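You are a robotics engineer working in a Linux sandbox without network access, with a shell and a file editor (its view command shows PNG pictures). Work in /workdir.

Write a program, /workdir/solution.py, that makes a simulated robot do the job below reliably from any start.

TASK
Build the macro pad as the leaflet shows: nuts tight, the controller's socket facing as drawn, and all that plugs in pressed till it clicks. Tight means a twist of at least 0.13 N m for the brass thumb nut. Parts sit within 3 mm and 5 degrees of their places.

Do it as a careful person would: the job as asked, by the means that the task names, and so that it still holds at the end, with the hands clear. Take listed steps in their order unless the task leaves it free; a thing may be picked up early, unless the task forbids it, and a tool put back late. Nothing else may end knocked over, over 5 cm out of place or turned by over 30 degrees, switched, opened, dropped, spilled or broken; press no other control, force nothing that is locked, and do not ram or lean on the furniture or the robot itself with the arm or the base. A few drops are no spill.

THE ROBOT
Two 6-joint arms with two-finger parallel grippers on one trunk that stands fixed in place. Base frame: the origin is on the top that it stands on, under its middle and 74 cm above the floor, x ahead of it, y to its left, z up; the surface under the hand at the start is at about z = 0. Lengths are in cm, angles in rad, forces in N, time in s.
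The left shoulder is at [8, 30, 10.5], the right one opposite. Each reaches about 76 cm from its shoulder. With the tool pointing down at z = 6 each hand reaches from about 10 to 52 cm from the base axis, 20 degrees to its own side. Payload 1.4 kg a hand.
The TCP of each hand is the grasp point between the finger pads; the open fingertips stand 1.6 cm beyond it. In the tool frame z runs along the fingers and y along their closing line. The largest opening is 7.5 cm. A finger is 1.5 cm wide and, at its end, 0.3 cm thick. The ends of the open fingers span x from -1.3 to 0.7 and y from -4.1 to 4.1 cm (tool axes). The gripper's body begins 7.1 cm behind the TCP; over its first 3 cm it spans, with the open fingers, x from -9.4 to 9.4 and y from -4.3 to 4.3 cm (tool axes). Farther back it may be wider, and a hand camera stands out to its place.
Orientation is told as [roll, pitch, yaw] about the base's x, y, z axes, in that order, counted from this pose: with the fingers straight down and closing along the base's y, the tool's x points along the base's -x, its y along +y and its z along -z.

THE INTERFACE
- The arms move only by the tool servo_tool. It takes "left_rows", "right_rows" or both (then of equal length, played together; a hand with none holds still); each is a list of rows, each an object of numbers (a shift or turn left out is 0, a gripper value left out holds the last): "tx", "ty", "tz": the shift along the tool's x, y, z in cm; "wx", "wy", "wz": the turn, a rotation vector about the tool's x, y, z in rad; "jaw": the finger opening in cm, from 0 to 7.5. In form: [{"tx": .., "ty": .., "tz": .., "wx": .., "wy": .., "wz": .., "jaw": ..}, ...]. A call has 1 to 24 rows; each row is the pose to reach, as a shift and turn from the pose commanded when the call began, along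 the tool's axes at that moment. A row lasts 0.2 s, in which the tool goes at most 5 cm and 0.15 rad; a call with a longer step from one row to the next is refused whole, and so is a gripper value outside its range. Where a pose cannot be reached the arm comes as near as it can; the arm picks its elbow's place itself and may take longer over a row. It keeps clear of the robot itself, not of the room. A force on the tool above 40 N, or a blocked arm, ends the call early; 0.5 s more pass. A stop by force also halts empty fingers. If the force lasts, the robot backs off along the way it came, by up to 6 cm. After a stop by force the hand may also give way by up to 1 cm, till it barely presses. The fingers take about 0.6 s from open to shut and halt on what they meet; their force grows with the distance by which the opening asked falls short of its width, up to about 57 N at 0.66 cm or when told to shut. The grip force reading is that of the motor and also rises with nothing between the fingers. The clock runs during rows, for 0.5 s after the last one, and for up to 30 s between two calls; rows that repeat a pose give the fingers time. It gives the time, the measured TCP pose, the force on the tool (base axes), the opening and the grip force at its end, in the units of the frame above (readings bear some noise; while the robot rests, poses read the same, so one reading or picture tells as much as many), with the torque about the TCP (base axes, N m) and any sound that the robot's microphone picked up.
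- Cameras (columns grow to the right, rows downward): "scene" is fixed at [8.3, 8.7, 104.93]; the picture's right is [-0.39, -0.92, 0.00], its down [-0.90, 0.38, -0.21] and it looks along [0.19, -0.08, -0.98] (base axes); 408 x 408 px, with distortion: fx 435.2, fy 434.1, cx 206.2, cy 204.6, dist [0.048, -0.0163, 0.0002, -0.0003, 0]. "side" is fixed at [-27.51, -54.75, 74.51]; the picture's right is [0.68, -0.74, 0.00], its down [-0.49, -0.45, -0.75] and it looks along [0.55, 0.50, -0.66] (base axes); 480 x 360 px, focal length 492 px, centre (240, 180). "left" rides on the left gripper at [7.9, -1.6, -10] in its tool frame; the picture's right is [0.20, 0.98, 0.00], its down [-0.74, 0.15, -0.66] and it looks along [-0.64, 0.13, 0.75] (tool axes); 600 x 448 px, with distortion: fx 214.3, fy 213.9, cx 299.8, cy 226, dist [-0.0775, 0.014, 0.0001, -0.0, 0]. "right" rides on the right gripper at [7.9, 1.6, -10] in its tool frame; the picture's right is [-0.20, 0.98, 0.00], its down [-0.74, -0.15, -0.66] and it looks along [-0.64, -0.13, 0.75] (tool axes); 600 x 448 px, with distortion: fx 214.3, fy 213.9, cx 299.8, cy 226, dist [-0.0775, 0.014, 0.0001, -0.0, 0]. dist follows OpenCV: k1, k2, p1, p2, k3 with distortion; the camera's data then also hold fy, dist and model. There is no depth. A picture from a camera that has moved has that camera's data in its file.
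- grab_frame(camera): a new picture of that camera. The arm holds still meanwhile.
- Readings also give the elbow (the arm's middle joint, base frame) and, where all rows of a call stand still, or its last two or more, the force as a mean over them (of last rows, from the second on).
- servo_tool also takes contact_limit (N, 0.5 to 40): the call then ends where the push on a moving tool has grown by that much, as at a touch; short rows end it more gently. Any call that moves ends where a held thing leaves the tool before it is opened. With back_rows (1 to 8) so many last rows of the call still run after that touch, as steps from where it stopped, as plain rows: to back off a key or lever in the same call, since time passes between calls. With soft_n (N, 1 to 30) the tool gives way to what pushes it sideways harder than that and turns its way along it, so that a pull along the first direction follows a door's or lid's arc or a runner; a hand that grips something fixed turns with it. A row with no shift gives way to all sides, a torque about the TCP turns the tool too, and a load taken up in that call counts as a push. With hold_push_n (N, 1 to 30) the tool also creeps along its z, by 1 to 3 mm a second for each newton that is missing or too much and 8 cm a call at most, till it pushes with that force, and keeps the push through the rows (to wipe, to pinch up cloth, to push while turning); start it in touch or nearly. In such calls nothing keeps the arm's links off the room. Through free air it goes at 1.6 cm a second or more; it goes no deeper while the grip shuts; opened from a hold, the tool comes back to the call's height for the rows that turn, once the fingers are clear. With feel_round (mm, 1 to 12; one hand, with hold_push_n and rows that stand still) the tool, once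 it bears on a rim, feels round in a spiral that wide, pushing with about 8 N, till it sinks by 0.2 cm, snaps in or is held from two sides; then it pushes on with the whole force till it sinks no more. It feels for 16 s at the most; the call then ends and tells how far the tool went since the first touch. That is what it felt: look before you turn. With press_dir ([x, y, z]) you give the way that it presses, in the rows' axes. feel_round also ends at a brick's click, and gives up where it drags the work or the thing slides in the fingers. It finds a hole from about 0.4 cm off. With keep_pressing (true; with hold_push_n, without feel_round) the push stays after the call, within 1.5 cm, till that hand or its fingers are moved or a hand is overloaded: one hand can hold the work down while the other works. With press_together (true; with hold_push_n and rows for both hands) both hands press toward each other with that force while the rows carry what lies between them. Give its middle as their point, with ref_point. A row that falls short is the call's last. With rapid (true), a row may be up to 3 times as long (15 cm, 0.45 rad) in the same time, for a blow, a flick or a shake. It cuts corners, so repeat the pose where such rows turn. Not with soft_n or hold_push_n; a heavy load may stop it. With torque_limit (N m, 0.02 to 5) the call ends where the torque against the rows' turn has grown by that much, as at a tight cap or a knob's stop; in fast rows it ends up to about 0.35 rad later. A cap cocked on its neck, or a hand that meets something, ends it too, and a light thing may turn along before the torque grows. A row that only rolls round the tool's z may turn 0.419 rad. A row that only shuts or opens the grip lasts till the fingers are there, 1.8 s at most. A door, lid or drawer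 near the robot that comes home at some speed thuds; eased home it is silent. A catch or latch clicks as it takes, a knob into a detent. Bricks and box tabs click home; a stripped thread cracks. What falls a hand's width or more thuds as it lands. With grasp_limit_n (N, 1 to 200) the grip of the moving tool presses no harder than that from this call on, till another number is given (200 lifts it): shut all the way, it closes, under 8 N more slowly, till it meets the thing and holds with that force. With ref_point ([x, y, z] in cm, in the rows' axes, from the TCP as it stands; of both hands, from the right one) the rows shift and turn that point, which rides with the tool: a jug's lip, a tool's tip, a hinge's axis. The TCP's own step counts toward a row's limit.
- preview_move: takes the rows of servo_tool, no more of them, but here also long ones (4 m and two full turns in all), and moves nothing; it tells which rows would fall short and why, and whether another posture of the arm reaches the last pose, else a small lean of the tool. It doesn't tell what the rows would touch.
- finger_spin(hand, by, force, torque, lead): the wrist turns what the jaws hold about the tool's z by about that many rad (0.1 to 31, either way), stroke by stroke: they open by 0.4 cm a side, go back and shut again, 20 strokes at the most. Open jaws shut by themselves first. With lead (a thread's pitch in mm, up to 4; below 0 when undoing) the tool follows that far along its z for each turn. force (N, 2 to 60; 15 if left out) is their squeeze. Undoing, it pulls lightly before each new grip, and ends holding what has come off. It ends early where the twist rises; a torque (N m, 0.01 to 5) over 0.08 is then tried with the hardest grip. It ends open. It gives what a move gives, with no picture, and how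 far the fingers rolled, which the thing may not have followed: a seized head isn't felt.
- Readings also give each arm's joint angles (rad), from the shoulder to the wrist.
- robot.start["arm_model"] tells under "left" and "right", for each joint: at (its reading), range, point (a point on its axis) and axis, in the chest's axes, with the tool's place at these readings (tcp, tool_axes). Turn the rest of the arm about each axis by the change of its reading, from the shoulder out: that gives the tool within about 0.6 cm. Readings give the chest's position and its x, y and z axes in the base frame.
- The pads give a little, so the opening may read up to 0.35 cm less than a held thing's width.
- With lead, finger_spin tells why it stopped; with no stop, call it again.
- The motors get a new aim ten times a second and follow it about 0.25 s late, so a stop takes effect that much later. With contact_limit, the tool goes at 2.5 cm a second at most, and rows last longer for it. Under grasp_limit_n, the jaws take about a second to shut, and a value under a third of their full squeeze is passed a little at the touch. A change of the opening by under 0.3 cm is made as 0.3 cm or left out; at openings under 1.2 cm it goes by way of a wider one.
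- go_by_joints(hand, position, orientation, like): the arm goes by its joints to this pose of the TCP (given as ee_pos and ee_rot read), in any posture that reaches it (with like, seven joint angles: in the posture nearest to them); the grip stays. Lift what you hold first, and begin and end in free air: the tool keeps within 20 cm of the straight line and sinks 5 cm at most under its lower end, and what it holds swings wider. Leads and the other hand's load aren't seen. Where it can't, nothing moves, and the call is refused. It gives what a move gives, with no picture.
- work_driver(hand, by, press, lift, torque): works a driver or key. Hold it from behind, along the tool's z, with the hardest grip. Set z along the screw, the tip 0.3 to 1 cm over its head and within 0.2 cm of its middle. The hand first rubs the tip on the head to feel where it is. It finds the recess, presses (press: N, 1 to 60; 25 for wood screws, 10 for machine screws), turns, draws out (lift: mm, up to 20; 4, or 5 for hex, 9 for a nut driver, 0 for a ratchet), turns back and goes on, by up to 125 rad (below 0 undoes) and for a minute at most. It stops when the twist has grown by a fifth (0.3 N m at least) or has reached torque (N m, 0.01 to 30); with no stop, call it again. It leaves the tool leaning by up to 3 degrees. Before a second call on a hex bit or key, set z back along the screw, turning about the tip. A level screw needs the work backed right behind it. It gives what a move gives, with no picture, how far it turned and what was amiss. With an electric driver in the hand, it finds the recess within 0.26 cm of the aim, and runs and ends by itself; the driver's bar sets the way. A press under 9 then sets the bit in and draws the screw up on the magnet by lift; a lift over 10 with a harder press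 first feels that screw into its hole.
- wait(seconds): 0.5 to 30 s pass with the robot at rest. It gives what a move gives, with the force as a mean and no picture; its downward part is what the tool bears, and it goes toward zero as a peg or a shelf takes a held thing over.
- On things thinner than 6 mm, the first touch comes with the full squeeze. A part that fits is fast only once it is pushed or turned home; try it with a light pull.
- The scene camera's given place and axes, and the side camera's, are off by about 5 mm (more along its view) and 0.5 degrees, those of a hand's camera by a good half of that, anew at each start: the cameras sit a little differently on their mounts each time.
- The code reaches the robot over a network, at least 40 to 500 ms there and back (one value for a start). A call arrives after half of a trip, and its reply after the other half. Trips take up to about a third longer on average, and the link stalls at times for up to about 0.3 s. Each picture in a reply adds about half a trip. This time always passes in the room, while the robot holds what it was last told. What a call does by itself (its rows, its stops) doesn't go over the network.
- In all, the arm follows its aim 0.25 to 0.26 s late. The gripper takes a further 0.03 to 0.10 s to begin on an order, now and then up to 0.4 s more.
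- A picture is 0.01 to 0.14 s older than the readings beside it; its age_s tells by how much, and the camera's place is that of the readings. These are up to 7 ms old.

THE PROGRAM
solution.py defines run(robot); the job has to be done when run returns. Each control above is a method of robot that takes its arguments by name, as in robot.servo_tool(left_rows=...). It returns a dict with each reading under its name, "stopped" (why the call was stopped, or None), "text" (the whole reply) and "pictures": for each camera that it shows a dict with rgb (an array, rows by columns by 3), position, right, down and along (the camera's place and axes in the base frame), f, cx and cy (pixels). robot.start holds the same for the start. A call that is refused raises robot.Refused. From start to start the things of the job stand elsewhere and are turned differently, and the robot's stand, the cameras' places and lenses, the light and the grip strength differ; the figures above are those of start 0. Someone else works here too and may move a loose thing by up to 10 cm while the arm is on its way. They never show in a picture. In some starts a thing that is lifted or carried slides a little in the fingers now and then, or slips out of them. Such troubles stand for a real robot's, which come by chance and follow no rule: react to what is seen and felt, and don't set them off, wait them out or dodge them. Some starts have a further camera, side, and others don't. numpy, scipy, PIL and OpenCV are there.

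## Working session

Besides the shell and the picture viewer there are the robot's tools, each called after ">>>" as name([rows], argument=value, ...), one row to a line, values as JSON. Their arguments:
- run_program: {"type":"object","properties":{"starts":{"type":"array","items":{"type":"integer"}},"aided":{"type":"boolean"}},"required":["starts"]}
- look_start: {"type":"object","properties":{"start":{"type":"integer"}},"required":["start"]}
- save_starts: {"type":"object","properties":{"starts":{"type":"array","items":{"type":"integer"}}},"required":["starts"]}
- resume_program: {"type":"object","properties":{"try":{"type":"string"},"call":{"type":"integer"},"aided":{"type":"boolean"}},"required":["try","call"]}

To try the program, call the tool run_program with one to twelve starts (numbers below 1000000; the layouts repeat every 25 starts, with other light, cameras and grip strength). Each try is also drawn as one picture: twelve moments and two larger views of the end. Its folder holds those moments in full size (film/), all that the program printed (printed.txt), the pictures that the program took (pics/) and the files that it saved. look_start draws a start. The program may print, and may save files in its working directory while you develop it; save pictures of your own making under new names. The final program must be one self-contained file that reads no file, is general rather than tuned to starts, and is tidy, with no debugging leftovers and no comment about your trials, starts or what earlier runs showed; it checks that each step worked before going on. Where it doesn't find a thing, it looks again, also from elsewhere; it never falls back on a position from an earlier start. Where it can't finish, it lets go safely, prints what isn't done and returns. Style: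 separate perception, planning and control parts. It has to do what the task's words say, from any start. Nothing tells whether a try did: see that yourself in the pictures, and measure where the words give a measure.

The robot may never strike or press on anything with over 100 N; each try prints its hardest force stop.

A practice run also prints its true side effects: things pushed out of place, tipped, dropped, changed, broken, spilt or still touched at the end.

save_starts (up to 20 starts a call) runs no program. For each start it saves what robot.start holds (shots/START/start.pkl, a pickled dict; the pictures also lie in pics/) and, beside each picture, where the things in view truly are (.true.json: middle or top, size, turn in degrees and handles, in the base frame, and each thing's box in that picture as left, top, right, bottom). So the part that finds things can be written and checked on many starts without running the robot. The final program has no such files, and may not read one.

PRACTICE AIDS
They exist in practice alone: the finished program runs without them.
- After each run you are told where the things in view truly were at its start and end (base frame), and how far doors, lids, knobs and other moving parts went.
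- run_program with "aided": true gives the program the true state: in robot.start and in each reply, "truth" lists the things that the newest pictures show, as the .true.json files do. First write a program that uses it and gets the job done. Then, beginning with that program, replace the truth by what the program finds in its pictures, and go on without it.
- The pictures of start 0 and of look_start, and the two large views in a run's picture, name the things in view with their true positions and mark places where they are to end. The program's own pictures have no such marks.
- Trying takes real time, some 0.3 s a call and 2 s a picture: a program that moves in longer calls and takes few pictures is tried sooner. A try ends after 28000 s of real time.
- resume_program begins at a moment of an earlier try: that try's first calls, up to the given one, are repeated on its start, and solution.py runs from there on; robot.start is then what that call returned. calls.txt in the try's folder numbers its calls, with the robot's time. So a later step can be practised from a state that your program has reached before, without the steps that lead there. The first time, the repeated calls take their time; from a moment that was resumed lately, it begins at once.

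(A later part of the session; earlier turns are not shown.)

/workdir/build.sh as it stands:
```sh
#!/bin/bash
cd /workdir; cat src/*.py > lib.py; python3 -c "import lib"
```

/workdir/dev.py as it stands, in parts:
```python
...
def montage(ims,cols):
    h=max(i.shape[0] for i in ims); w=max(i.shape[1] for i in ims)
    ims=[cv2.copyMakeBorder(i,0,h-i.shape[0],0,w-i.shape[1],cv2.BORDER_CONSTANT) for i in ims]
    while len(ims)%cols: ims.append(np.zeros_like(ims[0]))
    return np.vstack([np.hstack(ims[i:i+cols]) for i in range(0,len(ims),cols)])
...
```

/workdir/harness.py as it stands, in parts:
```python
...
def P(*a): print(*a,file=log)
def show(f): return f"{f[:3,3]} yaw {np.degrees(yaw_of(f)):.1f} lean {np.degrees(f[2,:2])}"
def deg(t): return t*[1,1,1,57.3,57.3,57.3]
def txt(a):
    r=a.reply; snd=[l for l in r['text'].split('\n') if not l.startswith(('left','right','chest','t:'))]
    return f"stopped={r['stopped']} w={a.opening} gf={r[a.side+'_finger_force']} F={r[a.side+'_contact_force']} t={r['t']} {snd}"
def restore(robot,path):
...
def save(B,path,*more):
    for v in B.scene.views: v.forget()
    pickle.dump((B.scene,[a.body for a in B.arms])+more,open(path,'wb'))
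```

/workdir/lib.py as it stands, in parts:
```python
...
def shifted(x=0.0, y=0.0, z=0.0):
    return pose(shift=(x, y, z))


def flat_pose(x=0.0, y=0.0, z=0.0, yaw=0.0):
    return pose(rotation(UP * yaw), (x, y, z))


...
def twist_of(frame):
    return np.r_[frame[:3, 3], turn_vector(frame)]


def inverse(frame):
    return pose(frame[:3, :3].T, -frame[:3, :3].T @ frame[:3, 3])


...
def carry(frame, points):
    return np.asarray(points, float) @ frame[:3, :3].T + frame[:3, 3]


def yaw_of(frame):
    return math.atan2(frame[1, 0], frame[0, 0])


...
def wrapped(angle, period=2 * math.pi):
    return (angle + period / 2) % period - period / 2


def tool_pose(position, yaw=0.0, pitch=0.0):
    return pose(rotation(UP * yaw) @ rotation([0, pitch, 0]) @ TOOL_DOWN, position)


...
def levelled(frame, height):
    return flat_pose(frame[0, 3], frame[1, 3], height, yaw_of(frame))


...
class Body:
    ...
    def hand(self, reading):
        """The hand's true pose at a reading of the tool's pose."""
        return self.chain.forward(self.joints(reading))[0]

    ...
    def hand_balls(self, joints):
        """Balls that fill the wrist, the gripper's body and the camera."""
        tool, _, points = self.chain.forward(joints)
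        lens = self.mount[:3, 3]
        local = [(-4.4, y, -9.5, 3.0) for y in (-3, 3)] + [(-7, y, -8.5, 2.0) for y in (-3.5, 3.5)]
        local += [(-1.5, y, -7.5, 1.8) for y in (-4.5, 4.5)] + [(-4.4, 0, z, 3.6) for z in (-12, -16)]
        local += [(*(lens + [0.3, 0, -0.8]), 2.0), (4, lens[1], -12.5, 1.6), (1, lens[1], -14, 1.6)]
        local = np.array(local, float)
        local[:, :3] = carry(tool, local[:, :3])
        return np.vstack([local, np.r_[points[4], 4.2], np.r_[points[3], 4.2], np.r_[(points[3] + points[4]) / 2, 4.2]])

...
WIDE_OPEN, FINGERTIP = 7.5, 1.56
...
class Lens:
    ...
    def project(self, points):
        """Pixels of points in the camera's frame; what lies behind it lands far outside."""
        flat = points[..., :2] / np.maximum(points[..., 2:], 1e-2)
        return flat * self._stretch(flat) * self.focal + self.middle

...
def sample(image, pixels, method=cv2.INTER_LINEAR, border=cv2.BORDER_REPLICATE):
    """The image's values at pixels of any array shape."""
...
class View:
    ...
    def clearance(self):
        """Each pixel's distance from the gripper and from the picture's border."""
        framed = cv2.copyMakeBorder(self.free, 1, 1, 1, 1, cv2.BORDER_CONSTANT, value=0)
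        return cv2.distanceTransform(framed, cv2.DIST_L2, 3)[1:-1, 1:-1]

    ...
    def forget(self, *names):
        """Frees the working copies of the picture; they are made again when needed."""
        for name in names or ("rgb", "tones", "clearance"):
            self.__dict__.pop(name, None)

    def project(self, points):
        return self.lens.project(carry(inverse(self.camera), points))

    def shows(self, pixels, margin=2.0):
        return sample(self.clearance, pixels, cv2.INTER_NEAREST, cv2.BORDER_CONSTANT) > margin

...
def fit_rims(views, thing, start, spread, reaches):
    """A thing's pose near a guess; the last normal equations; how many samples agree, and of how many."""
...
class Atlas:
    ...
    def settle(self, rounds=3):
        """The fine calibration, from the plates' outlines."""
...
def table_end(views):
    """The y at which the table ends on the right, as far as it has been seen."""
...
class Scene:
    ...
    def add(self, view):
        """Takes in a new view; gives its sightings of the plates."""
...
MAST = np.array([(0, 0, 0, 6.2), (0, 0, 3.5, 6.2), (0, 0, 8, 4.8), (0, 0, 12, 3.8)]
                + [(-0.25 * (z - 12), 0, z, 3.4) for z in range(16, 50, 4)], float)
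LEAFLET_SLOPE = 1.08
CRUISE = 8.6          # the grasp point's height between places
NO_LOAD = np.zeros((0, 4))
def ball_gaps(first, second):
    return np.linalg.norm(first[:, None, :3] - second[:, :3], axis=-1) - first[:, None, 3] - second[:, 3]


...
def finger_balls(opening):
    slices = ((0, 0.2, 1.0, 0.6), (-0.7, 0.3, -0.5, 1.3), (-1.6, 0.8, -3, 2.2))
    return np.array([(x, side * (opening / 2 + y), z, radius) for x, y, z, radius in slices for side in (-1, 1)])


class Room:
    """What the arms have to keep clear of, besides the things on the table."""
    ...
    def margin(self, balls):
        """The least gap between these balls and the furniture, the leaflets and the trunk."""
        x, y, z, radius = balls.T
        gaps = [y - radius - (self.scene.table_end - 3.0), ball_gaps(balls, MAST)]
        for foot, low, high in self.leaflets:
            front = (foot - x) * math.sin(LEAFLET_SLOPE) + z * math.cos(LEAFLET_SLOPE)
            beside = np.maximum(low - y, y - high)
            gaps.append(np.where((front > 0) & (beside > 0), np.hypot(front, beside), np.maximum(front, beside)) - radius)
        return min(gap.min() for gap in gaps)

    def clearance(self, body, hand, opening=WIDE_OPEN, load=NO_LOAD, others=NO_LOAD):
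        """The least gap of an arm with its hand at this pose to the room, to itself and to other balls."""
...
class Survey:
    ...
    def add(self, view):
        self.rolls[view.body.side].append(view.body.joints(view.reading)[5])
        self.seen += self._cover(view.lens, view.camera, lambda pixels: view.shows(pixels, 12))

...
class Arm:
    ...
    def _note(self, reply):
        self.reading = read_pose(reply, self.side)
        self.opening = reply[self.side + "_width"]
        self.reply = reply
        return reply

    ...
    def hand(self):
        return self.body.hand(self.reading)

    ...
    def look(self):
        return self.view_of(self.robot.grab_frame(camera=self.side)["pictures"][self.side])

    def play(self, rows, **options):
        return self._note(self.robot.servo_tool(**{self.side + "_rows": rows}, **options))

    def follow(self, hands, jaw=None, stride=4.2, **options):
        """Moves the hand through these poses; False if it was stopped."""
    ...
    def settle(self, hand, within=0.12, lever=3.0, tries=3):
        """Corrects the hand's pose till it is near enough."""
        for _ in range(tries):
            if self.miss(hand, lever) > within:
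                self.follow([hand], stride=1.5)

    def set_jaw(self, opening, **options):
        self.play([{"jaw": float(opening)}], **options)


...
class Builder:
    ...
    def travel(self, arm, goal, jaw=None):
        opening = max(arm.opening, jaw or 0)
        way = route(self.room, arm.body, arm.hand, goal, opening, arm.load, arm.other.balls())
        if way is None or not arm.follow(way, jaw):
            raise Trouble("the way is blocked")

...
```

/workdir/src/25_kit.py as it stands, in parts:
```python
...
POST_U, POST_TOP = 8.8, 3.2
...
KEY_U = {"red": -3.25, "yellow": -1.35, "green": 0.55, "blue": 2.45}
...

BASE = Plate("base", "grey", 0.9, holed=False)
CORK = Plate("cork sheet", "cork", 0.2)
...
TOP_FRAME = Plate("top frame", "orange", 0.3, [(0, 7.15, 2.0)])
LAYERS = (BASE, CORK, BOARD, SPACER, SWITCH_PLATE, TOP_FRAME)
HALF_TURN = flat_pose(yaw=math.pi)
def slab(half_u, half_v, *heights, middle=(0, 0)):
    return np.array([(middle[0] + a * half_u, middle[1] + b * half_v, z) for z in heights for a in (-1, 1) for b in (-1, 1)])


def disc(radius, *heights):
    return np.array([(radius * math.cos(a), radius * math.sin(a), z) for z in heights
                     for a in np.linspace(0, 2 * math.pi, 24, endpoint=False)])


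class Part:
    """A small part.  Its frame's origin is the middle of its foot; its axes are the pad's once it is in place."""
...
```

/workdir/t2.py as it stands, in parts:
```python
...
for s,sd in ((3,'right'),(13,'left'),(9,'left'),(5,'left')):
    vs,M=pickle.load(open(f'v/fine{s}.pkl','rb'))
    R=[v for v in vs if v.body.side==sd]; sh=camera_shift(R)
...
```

View /workdir/v/a.png

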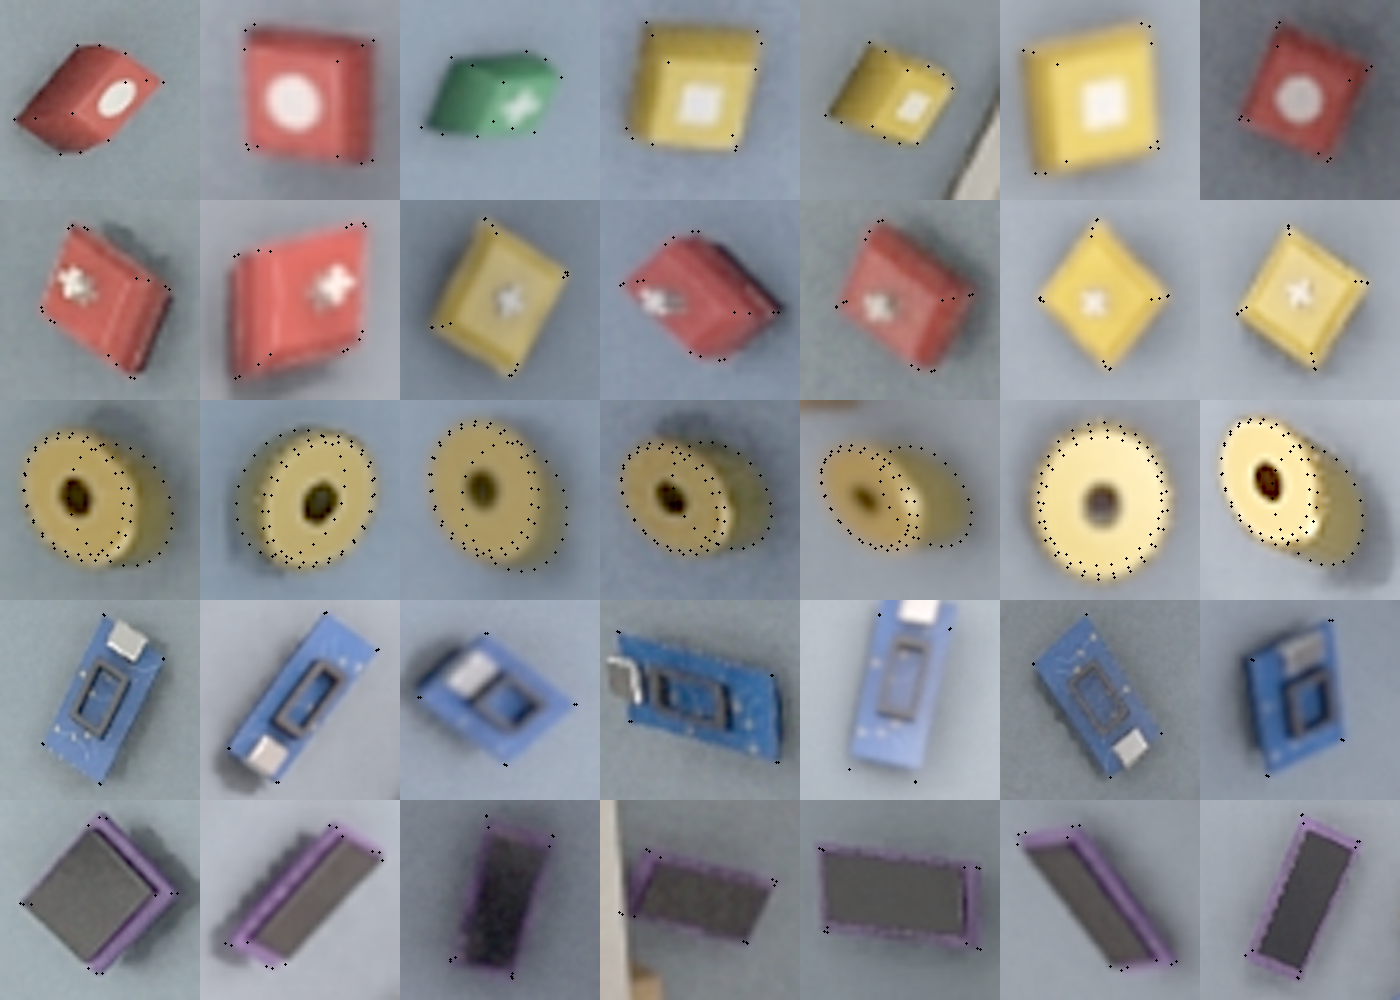

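```bash
cd /workdir && sed -i 's/Plate("base", "grey", 0.9,/Plate("base", "grey", 0.87,/' src/25_kit.py && cat >> src/25_kit.py <<'E'


NUT = Part("nut", ("yellow", "glare"), [disc(0.87, 0.3, 1.23), disc(0.8, 1.3)], 0)
KNOB = Part("knob", ("black", "neutral"), [disc(1.0, 0, 1.48), disc(0.9, 1.58)], 0)
CONTROLLER = Part("controller", ("blue",), [slab(0.9, 1.7, 0.6, 0.72)], 2 * math.pi)
DISPLAY = Part("display", ("purple", "neutral"), [slab(0.72, 1.48, 0.57, 0.72), slab(0.62, 1.3, 0.98)], math.pi)
SWITCHES = {colour: Part(colour + " switch", (colour,), [slab(0.775, 0.775, 0.47, 0.57), slab(0.71, 0.71, 0.92),
                                                         slab(0.59, 0.59, 1.12)], math.pi / 2) for colour in KEY_U}
CAPS = {colour: Part(colour + " keycap", (colour,), [slab(0.875, 0.875, 0), slab(0.835, 0.835, 0.5),
                                                     slab(0.655, 0.655, 1.08)], math.pi / 2) for colour in KEY_U}
E
./build.sh; cat >> harness.py <<'E'
BYNAME={p.name:p for p in LAYERS}
def rekey(S): S.marks={BYNAME[p.name]:m for p,m in S.marks.items()}
TOP=sum(p.thickness for p in LAYERS)
def locate(v,part,guess,spread=(.5,.5,.03,.005,.005,.2),reaches=(8,5,3,2,2)):
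    f,_,_,a,b=fit_rims([v],part,guess,spread,reaches); return f,a,b
def take(B,arm,part,xy,yaw,tip,opening,force=200,hyaw=None,pitch=0):
    """hyaw: hand yaw in the part's frame"""
    f=flat_pose(*xy,0,yaw); g=tool_pose([0,0,tip],hyaw,pitch)@shifted(z=-FINGERTIP)
    B.travel(arm,shifted(z=4.5)@f@g,opening)
    v=arm.look(); B.scene.add(v); f2,a,b=locate(v,part,f); P(part.name,'seen',a,b,show(f2))
    f=levelled(f2,0) if part.period else flat_pose(*f2[:2,3],0,yaw)
    h=f@g
    arm.follow([shifted(z=1.5)@h]); arm.settle(shifted(z=1.2)@h,.1)
    arm.follow([h],stride=.7); P('down',txt(arm),deg(twist_of(inverse(h)@arm.hand)))
    v=arm.look(); f2,a,b=locate(v,part,f,(.2,.2,.03,.005,.005,.05),(5,3,2,2)); P('close look',a,b,deg(twist_of(inverse(f)@f2)))
    arm.set_jaw(0,grasp_limit_n=force); P('grip',txt(arm),deg(twist_of(inverse(h)@arm.hand)))
    held=inverse(arm.hand)@f2
    arm.follow([shifted(z=1)@arm.hand,shifted(z=3)@arm.hand],stride=1.5); P('lifted',txt(arm))
    v=arm.look(); f3,a,b=locate(v,part,v.hand@held,(.2,.2,.05,.02,.02,.05),(5,3,2,2))
    P('held',deg(twist_of(inverse(g)@inverse(held)))); P('in hand',a,b,deg(twist_of(inverse(v.hand@held)@f3)))
    return inverse(v.hand)@f3
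def see_pad(B,arm,pad):
    v=arm.look(); sg=B.scene.add(v).get(TOP_FRAME)
    f=B.scene.marks[TOP_FRAME].frame
    if sg is not None: P('pad seen',sg.agreeing,sg.shown,deg(twist_of(inverse(f)@sg.frame)))
    f=f if abs(wrapped(yaw_of(f)-yaw_of(pad)))<1.5 else f@HALF_TURN
    P('pad',show(f)); return levelled(f,0),v
E
cat > solution.py <<'E'
import sys; sys.path.insert(0,'/workdir')
from harness import *
def run(robot):
    B,pad=restore(robot,'/workdir/runs/011_start12/scene2.pkl'); B.room.leaflets=[(45.5,-50,-6)]; rekey(B.scene)
    B.scene.marks[TOP_FRAME].rest_heights=(TOP,)
    arm=B.right
    held=take(B,arm,NUT,(33.3,-52.8),0,.4,3.2,hyaw=-.7)
    seat=pad@shifted(POST_U,0,POST_TOP)
    bearing=math.atan2(seat[1,3]+30,seat[0,3]-6)
    def goal(z):
        h=tool_pose([0,0,0],bearing); return shifted(*(carry(pad,[POST_U,0,z])-h[:3,:3]@held[:3,3]))@h
    B.travel(arm,goal(POST_TOP+2))
    pad,v=see_pad(B,arm,pad)
    arm.follow([goal(POST_TOP+.6)],stride=1); arm.settle(goal(POST_TOP+.3),.08)
    def where(): return carry(inverse(pad),(arm.hand@held)[:3,3])
    P('above',where(),txt(arm)); arm.look()
    arm.play([{}]*3,hold_push_n=3); P('pushed',where(),txt(arm),arm.reply['text']); arm.look()
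    save(B,'s.pkl',pad,held)
    for i in range(2):
        arm._note(robot.finger_spin(hand='right',by=12,force=15,torque=.16,lead=1.0)); P('spin',where(),txt(arm),arm.reply['text']); 
        pad,v=see_pad(B,arm,pad)
E
```

```text
(no output)
```

>>> resume_program(try="011_start12", call=126)

```text
start 12: the program crashed; ended at 176 s after 1 calls; force stops 0; side effects: none; picture: runs/013_start12/film.png
truly, at the start (base frame, cm): macro pad base middle [23.3, -21.1, 1.6], turned -94.0 degrees; cork sheet middle [37.9, -17.9, 1.3], turned -94.0 degrees; green circuit board middle [20.6, -40.8, 1.1], turned -15.0 degrees; white spacer middle [39.6, -41.5, 1.3], turned -90.0 degrees; macro pad switch plate middle [25.9, 5.5, 1.4], turned -93.0 degrees; orange top frame middle [39.0, 4.8, 1.4], turned -94.0 degrees; brass thumb nut middle [33.3, -52.8, 0.7], turned -49.0 degrees; brass thumb nut middle [53.6, 3.1, 0.7], turned -166.0 degrees; blue controller board middle [31.1, -14.9, 0.6], turned -28.0 degrees; small display middle [10.3, 2.8, 0.5], turned -77.0 degrees; red key switch middle [6.6, -16.7, 0.8], turned 135.0 degrees; green key switch middle [46.6, -0.2, 0.8], turned -54.0 degrees; blue key switch middle [29.2, -50.3, 0.8], turned 29.0 degrees; red keycap middle [31.2, -23.3, 0.6], turned 169.0 degrees; yellow keycap middle [49.8, 4.0, 0.6], turned -80.0 degrees; green keycap middle [12.0, -7.8, 0.6], turned 2.0 degrees
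truly, at the end (base frame, cm): macro pad base middle [23.3, -21.1, 1.6], turned -94.0 degrees; cork sheet middle [23.3, -21.1, 1.0], turned -94.0 degrees; green circuit board middle [23.4, -21.1, 2.1], turned 86.0 degrees; white spacer middle [23.3, -21.1, 1.3], turned -94.0 degrees; macro pad switch plate middle [23.3, -21.1, 1.6], turned 86.0 degrees; orange top frame middle [23.4, -21.1, 1.9], turned -94.0 degrees; brass thumb nut middle [33.3, -52.8, 0.7], turned -49.0 degrees; brass thumb nut middle [53.6, 3.1, 0.7], turned -166.0 degrees; blue controller board middle [31.1, -14.9, 0.6], turned -28.0 degrees; small display middle [10.3, 2.8, 0.5], turned -77.0 degrees; red key switch middle [6.6, -16.7, 0.8], turned 135.0 degrees; yellow key switch middle [22.6, -49.5, 0.8], turned -178.0 degrees; green key switch middle [46.6, -0.2, 0.8], turned -54.0 degrees; blue key switch middle [29.2, -50.3, 0.8], turned 29.0 degrees; red keycap middle [31.2, -23.3, 0.6], turned 169.0 degrees; yellow keycap middle [49.8, 4.0, 0.6], turned -80.0 degrees
Traceback (most recent call last):
  File "solution.py", line 7, in run
    held=take(B,arm,NUT,(33.3,-52.8),0,.4,3.2,hyaw=-.7)
  File "/workdir/harness.py", line 32, in take
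    B.travel(arm,shifted(z=4.5)@f@g,opening)
    ~~~~~~~~^^^^^^^^^^^^^^^^^^^^^^^^^^^^^^^^
  File "/workdir/lib.py", line 1312, in travel
    raise Trouble("the way is blocked")
lib.Trouble: the way is blocked
```

```bash
cd /workdir && cut -c1-400 runs/013_start12/log.txt | grep -v '^left\|^chest\|^right_j\|^right_el'; ls runs/013_start12/pics
```

```text
152_right.json
152_right.png
```

```bash
cd /workdir && cat > t.py <<'E'
from lib import *
from dev import *
S,bodies,pad=pickle.load(open('runs/011_start12/scene2.pkl','rb')); R=Room(S); R.leaflets=[(45.5,-50,-6)]
print(S.table_end)
for y in np.arange(-3,3.2,.4): print(round(y,1),[round(R.clearance(bodies[0],tool_pose([33.3,-52.8,z],y),3.2),1) for z in (2,6.5,8.6)])
E
python3 t.py
```

```text
-55.0
-3.0 [-inf, -inf, -inf]
-2.6 [np.float64(-4.2), np.float64(-4.2), np.float64(-4.2)]
-2.2 [np.float64(-5.4), np.float64(-5.4), np.float64(-5.4)]
-1.8 [np.float64(-6.1), np.float64(-6.1), np.float64(-6.1)]
-1.4 [np.float64(-6.1), np.float64(-6.1), np.float64(-6.1)]
-1.0 [np.float64(-5.3), np.float64(-5.3), np.float64(-5.3)]
-0.6 [np.float64(-4.0), np.float64(-4.0), np.float64(-4.0)]
-0.2 [np.float64(-2.2), np.float64(-2.2), np.float64(-2.2)]
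0.2 [np.float64(-0.7), np.float64(-0.7), np.float64(-0.7)]
0.6 [np.float64(-0.2), np.float64(-0.2), np.float64(-0.2)]
1.0 [np.float64(-2.8), np.float64(-2.8), np.float64(-2.8)]
1.4 [np.float64(-4.4), np.float64(-4.4), np.float64(-4.4)]
1.8 [-inf, -inf, -inf]
2.2 [-inf, -inf, -inf]
2.6 [-inf, -inf, -inf]
3.0 [-inf, -inf, -inf]
```

```bash
cd /workdir && ls runs/011_start12/pics | head -8; cat > t.py <<'E'
from lib import *
from dev import *
ims=[cv2.imread(f'runs/011_start12/film/{n}') for n in ('00_0s.png','03_46s.png')]
print([i.shape for i in ims])
for s in (12,3,7,11):
    for c in ('scene','side'):
        p=f'shots/{s}/pics/000_{c}.png'
        import os
        if os.path.exists(p): ims.append(cv2.imread(p))
ims=[cv2.resize(i,None,fx=420/i.shape[0],fy=420/i.shape[0]) for i in ims]
cv2.imwrite('v/a.png',montage(ims,3))
E
python3 t.py
```

```text
000_left.json
000_left.png
000_right.json
000_right.png
000_scene.json
000_scene.png
000_side.json
000_side.png
[(400, 640, 3), (400, 640, 3)]
```

View /workdir/v/a.png

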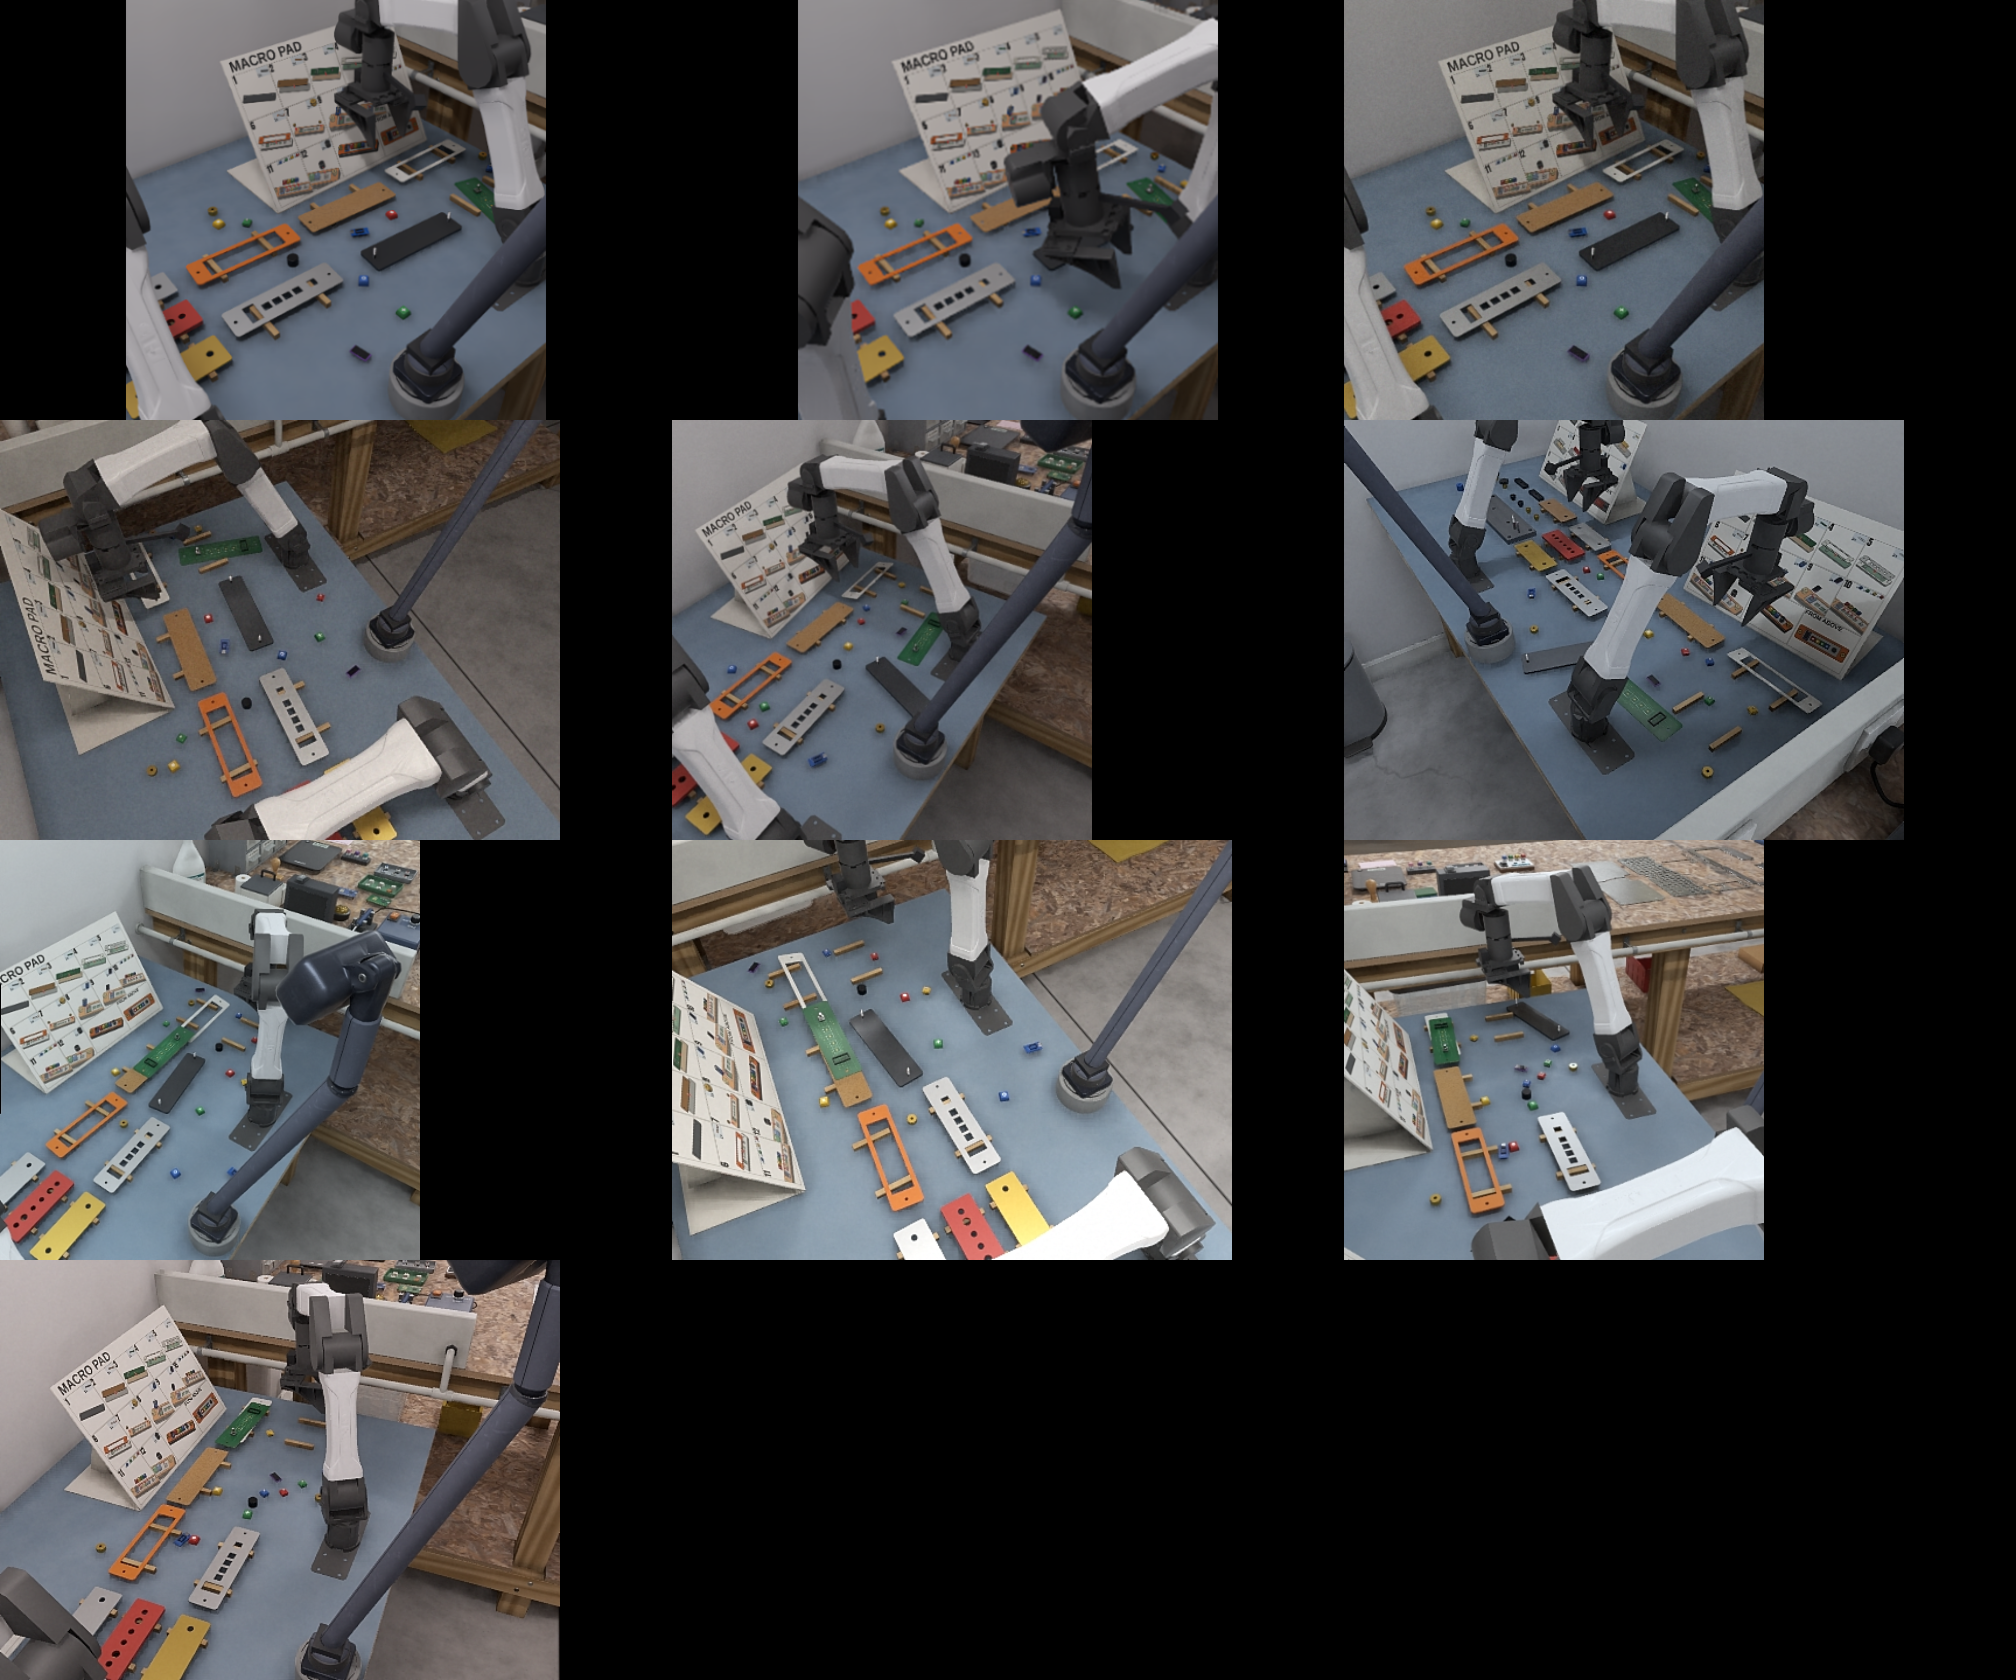

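```bash
cd /workdir && cat > t.py <<'E'
from lib import *
from dev import *
outs=[]
for s in (12,0,10):
    vs=pickle.load(open(f'v/fine{s}.pkl','rb'))[0]
    if s==12: vs=pickle.load(open('runs/012_start12/close.pkl','rb'))[0].views
    e=table_end(vs); print(s,e)
    Y,Z=np.meshgrid(e+np.arange(-16,6,.05),np.arange(36,-6,-.05)); acc=np.zeros(Y.shape,np.float32); n=0
    for v in vs:
        c=v.camera[:3,3]
        if c[1]>e+42: continue
        ang=np.radians(np.arange(-70,70,.15)); xs=np.linspace(12,46,35)
        d=(c[1]-(e-5))/np.cos(ang)
        X=np.stack(np.broadcast_arrays(xs[None],(c[1]-d*np.cos(ang))[:,None],(c[2]+d*np.sin(ang))[:,None]),-1)
        px=v.project(X); ok=v.shows(px,4); L=np.where(ok,sample(v.tones,px)[...,0],np.nan); v.forget()
        g=np.abs(np.nan_to_num(np.nanmedian(np.gradient(L,axis=0),axis=1)))*(ok.sum(1)>8)
        g=g*(g==cv2.dilate(g[None].astype(np.float64),np.ones((1,9)))[0])*(g>.015)
        A=np.arctan2(Z-c[2],c[1]-Y); acc+=np.interp(A,ang,np.minimum(cv2.GaussianBlur((g>0).astype(float)[None],(0,0),1.)[0]*2.5,1),0,0); n+=g.any()
    im=np.clip(acc*45,0,255).astype(np.uint8); im=cv2.cvtColor(im,cv2.COLOR_GRAY2BGR); print(n)
    for y in range(-15,6,5):
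        for z in range(-5,36,5):
            p=(int((y+16)*20),int((36-z)*20)); cv2.circle(im,p,2,(0,255,255),-1)
            if y==5 or z==-5: cv2.putText(im,f'{y},{z}',(p[0]-30,p[1]),0,.4,(0,255,255))
    outs.append(im)
cv2.imwrite('v/a.png',np.hstack(outs))
E
python3 t.py 2>/dev/null
```

```text
12 -55.0
20
0 -45.0
9
10 -65.0
7
```

View /workdir/v/a.png

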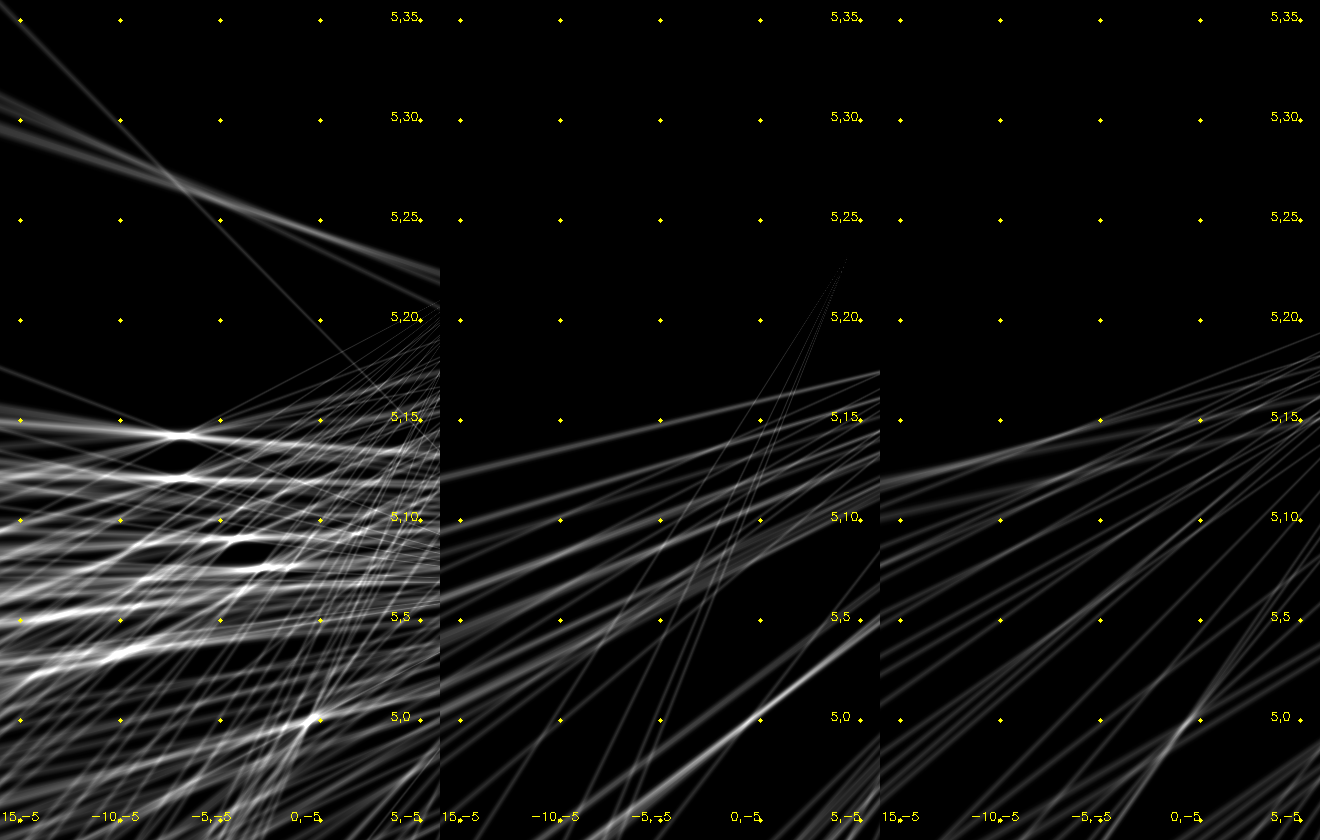

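```bash
cd /workdir && python3 - <<'E'
p='src/50_room.py'; s=open(p).read()
s=s.replace('''        gaps = [y - radius - (self.scene.table_end - 3.0), ball_gaps(balls, MAST)]
''','''        beyond = self.scene.table_end - y
        gaps = [BENCH_GAP - beyond - radius, np.hypot(BENCH_PIPE[0] - beyond, BENCH_PIPE[1] - z) - BENCH_PIPE[2] - radius,
                ball_gaps(balls, MAST)]
''')
s=s.replace('''LEAFLET_SLOPE = 1.08
''','''BENCH_GAP, BENCH_PIPE = 6.4, (3.7, 8.3, 1.1)      # beyond the table's right edge: a bench, and a pipe (gap, z, radius)
LEAFLET_SLOPE = 1.08
''')
s=s.replace("(-1.6, 0.8, -3, 2.2))","(-1.2, 0.6, -2.5, 1.7), (-3, 0.8, -4, 1.8),\n              (-0.8, 1.0, -5.5, 1.7), (-4.6, 1.0, -5.7, 1.7))")
open(p,'w').write(s)
p='src/20_kinematics.py'; s=open(p).read()
s=s.replace('''        local = [(-4.4, y, -9.5, 3.0) for y in (-3, 3)] + [(-7, y, -8.5, 2.0) for y in (-3.5, 3.5)]
        local += [(-1.5, y, -7.5, 1.8) for y in (-4.5, 4.5)] + [(-4.4, 0, z, 3.6) for z in (-12, -16)]
''','''        local = [(x, y, -8.7, 2.0) for x in (-7.6, -4.4, -1.2) for y in (-3, 0, 3)] + [(-4.4, 0, z, 3.6) for z in (-12, -16)]
''')
open(p,'w').write(s)
E
./build.sh; cat > t.py <<'E'
from lib import *
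from dev import *
S,bodies,pad=pickle.load(open('runs/011_start12/scene2.pkl','rb')); R=Room(S); R.leaflets=[(45.5,-50,-6)]
for y in np.arange(-2,1.5,.4): print(round(y,1),np.round([[R.clearance(bodies[0],tool_pose([33.3,-52.8,z],y,p),3.2) for z in (2,6.5)] for p in (0,-.2,-.4)],1).tolist())
E
python3 t.py; sed -i 's/hyaw=-.7/hyaw=.25/' solution.py
```

```text
-2.0 [[-2.5, -2.5], [-1.0, 0.2], [0.3, 2.0]]
-1.6 [[-2.8, -2.8], [-0.3, 0.8], [1.1, 2.6]]
-1.2 [[-2.4, -2.4], [-1.0, 0.2], [0.4, 2.1]]
-0.8 [[-1.8, -1.3], [-1.1, 0.4], [-0.1, 1.6]]
-0.4 [[-1.0, 0.3], [-0.6, 0.9], [0.0, 1.1]]
-0.0 [[0.6, 1.0], [0.5, 1.0], [0.5, 1.0]]
0.4 [[1.1, 1.6], [0.7, 1.4], [-0.5, 0.8]]
0.8 [[1.5, 1.8], [-0.4, 0.4], [-1.5, -0.8]]
1.2 [[-0.3, -0.3], [-2.2, -2.2], [-3.7, -3.7]]
```

```bash
cd /workdir && sed -i 's/hyaw=.25/hyaw=.7/' solution.py
```

```text
(no output)
```

>>> resume_program(try="011_start12", call=126)

```text
start 12: the program ran to its end; ended at 329 s after 23 calls; force stops 0; side effects: none; picture: runs/014_start12/film.png
truly, at the start (base frame, cm): macro pad base middle [23.3, -21.1, 1.6], turned -94.0 degrees; cork sheet middle [37.9, -17.9, 1.3], turned -94.0 degrees; green circuit board middle [20.6, -40.8, 1.1], turned -15.0 degrees; white spacer middle [39.6, -41.5, 1.3], turned -90.0 degrees; macro pad switch plate middle [25.9, 5.5, 1.4], turned -93.0 degrees; orange top frame middle [39.0, 4.8, 1.4], turned -94.0 degrees; brass thumb nut middle [33.3, -52.8, 0.7], turned -49.0 degrees; brass thumb nut middle [53.6, 3.1, 0.7], turned -166.0 degrees; blue controller board middle [31.1, -14.9, 0.6], turned -28.0 degrees; small display middle [10.3, 2.8, 0.5], turned -77.0 degrees; red key switch middle [6.6, -16.7, 0.8], turned 135.0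 degrees; green key switch middle [46.6, -0.2, 0.8], turned -54.0 degrees; blue key switch middle [29.2, -50.3, 0.8], turned 29.0 degrees; red keycap middle [31.2, -23.3, 0.6], turned 169.0 degrees; yellow keycap middle [49.8, 4.0, 0.6], turned -80.0 degrees; green keycap middle [12.0, -7.8, 0.6], turned 2.0 degrees
truly, at the end (base frame, cm): macro pad base middle [23.3, -21.1, 1.6], turned -94.0 degrees; cork sheet middle [23.3, -21.1, 1.0], turned -94.0 degrees; green circuit board middle [23.3, -21.1, 2.1], turned 86.0 degrees; white spacer middle [23.3, -21.1, 1.3], turned -94.0 degrees; macro pad switch plate middle [23.3, -21.1, 1.6], turned 86.0 degrees; orange top frame middle [23.3, -21.1, 1.9], turned -94.0 degrees; brass thumb nut middle [23.9, -12.3, 3.0], turned -137.0 degrees; brass thumb nut middle [53.6, 3.1, 0.7], turned -166.0 degrees; blue controller board middle [31.1, -14.9, 0.6], turned -28.0 degrees; small display middle [10.3, 2.8, 0.5], turned -77.0 degrees; red key switch middle [6.6, -16.7, 0.8], turned 135.0 degrees; yellow key switch middle [22.6, -49.5, 0.8], turned -178.0 degrees; green key switch middle [46.6, -0.2, 0.8], turned -54.0 degrees; blue key switch middle [29.2, -50.3, 0.8], turned 29.0 degrees; red keycap middle [31.2, -23.3, 0.6], turned 169.0 degrees; yellow keycap middle [49.8, 4.0, 0.6], turned -80.0 degrees
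```

```bash
cd /workdir && cut -c1-500 runs/014_start12/log.txt | grep -v '^left\|^chest\|^right_j\|^right_el'; ls runs/014_start12/pics
```

```text
nut seen 35 40 [ 33.35 -52.93   0.01] yaw -1.4 lean [ 0.   -0.02]
down stopped=None w=3.26 gf=0.1 F=[-0.2, 0.9, 1.0] t=182.1 [] [ 0.12 -0.15 -0.14  0.17 -0.   -0.2 ]
close look 37 40 [0.05 0.06 0.02 0.03 0.   0.94]
grip stopped=None w=1.66 gf=55.2 F=[-0.1, 1.2, 0.0] t=183.3 [] [ 0.14 -0.08 -0.05 -0.11  0.06 -0.2 ]
lifted stopped=None w=1.66 gf=56.0 F=[-0.4, 1.1, -1.2] t=184.5 []
held [ 0.22 -0.09 -0.03 -0.08  0.08  0.75]
in hand 16 16 [ 0.04 -0.05  0.02  0.09 -0.09 -0.33]
pad seen 176 190 [ 0.11 -0.09 -0.08 -0.66 -0.05  0.1 ]
pad [ 23.39 -21.07   2.03] yaw 85.7 lean [ 0.05 -0.05]
above [ 8.89 -0.02  3.44] stopped=None w=1.66 gf=56.0 F=[0.9, 0.4, 0.0] t=192.3 []
pushed [ 8.86 -0.01  3.08] stopped=None w=1.66 gf=56.0 F=[0.9, 0.1, 0.8] t=193.7 [] t: 193.7
right_ee_pos: [24.12, -12.63, 5.22]
right_ee_rot: [-0.009, 0.021, 0.801]
right_contact_force: [0.9, 0.1, 0.8]
right_mean force: [1.1, 0.72, 1.16]
right_torque: [0.03, 0.01, -0.06]
right_width: 1.66
right_finger_force: 56.0
right joints allow a turn about the tool's z of: [2.094, -2.094]
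spin [ 8.56 -0.5   2.25] stopped=None w=7.51 gf=0.1 F=[-0.6, 0.0, 0.3] t=259.3 ['fingers rolled: 8.029', 'strokes: 4'] t: 259.3
right_ee_pos: [24.36, -12.56, 4.24]
right_ee_rot: [-0.042, -0.012, -0.887]
right_contact_force: [-0.6, 0.0, 0.3]
right_mean force: [0.05, 0.11, -0.2]
right_torque: [-0.02, 0.01, -0.03]
right_width: 7.51
right_finger_force: 0.1
fingers rolled: 8.029
strokes: 4
pad seen 97 107 [ 0.02 -0.08 -0.03 -0.63  0.03 -0.07]
pad [ 23.4  -21.06   2.03] yaw 85.6 lean [ 0.06 -0.12]
spin [ 8.58 -0.18  2.02] stopped=None w=7.51 gf=0.0 F=[0.2, 0.3, -0.1] t=329.2 ['fingers rolled: 6.458', 'strokes: 3'] t: 329.2
right_ee_pos: [24.11, -12.45, 4.0]
right_ee_rot: [-0.04, -0.023, -1.021]
right_contact_force: [0.2, 0.3, -0.1]
right_mean force: [0.3, 0.38, 0.01]
right_torque: [0.01, -0.02, 0.01]
right_width: 7.51
right_finger_force: 0.0
fingers rolled: 6.458
strokes: 3
pad seen 124 136 [ 0.02 -0.03 -0.02 -0.27  0.06 -0.01]
pad [ 23.41 -21.05   2.03] yaw 85.6 lean [ 0.05 -0.2 ]
152_right.json
152_right.png
155_right.json
155_right.png
159_right.json
159_right.png
163_right.json
163_right.png
165_right.json
165_right.png
170_right.json
170_right.png
172_right.json
172_right.png
175_right.json
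175_right.png
178_right.json
178_right.png
```

```bash
cd /workdir && tail -12 runs/014_start12/calls.txt; cat > show.py <<'E'
import sys,glob
from dev import *
run=glob.glob(f'runs/{sys.argv[1]}*')[0]; box=eval(sys.argv[2]); sc=float(sys.argv[3]); cols=int(sys.argv[4])
fs=sorted(f for f in glob.glob(run+'/pics/*.png') if 'left' in f[-9:] or 'right' in f[-10:])
sel=sys.argv[5] if len(sys.argv)>5 else ':'
fs=eval(f'fs[{sel}]') if ':' in sel else [fs[i] for i in eval('['+sel+']')]
ims=[]
for f in fs:
    im=cv2.imread(f)[box[1]:box[3],box[0]:box[2]]; im=cv2.resize(im,None,fx=sc,fy=sc,interpolation=cv2.INTER_CUBIC if sc>1 else cv2.INTER_AREA)
    ims.append(cv2.putText((255*(im/255.)**.75).astype(np.uint8),f.split('/')[-1][:-4],(3,14),0,.5,(0,255,255)))
cv2.imwrite('v/a.png',montage(ims,cols))
E
python3 show.py 014 200,90,400,260 1.8 4 1:
```

```text
138 188.6 s grab_frame
139 189.8 s servo_tool
140 190.6 s servo_tool
141 191.5 s servo_tool
142 192.3 s servo_tool
143 192.4 s grab_frame
144 193.7 s servo_tool
145 193.8 s grab_frame
146 259.3 s finger_spin
147 259.4 s grab_frame
148 329.2 s finger_spin
149 329.3 s grab_frame
```

View /workdir/v/a.png

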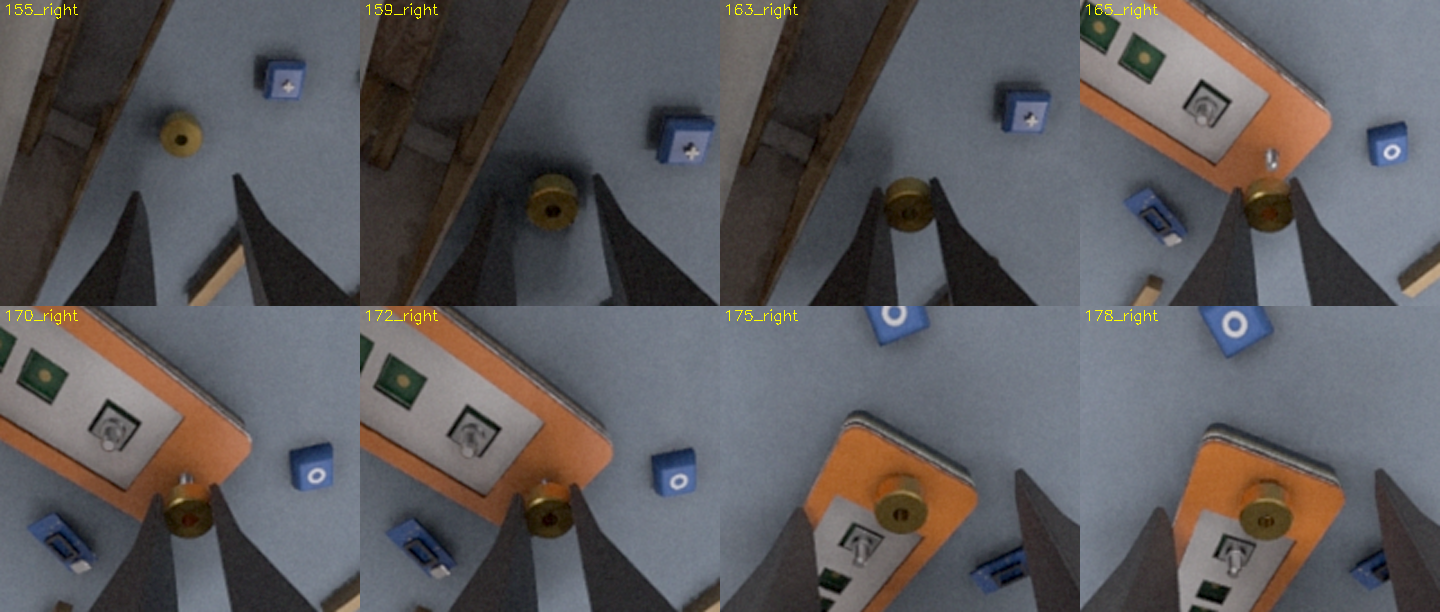

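```bash
cd /workdir && cat >> harness.py <<'E'
def true_of(r,*names):
    return [(t['name'],t['centre'],t['yaw'],t['tilt'])+tuple(f'{k}={t[k]}' for k in t if k not in('name','centre','yaw','tilt','size','box','foot_top_z')) for t in (r.get('truth') or []) if any(n in t['name'] for n in names)]
E
cat > solution.py <<'E'
import sys; sys.path.insert(0,'/workdir')
from harness import *
def run(robot):
    B,pad,held=restore(robot,'/workdir/runs/014_start12/s.pkl'); rekey(B.scene); arm=B.right
    def where(): return carry(inverse(pad),(arm.hand@held)[:3,3])
    r=robot.grab_frame(camera='right'); P(r.keys()); P(r.get('truth'))
    for i in range(5):
        t=time.time()
        arm._note(robot.finger_spin(hand='right',by=31,force=15,torque=.16,lead=1.0)); P('spin',where(),txt(arm),arm.reply['right_torque'],time.time()-t)
        r=robot.grab_frame(camera='right'); P(true_of(r,'nut','base'))
E
```

```text
(no output)
```

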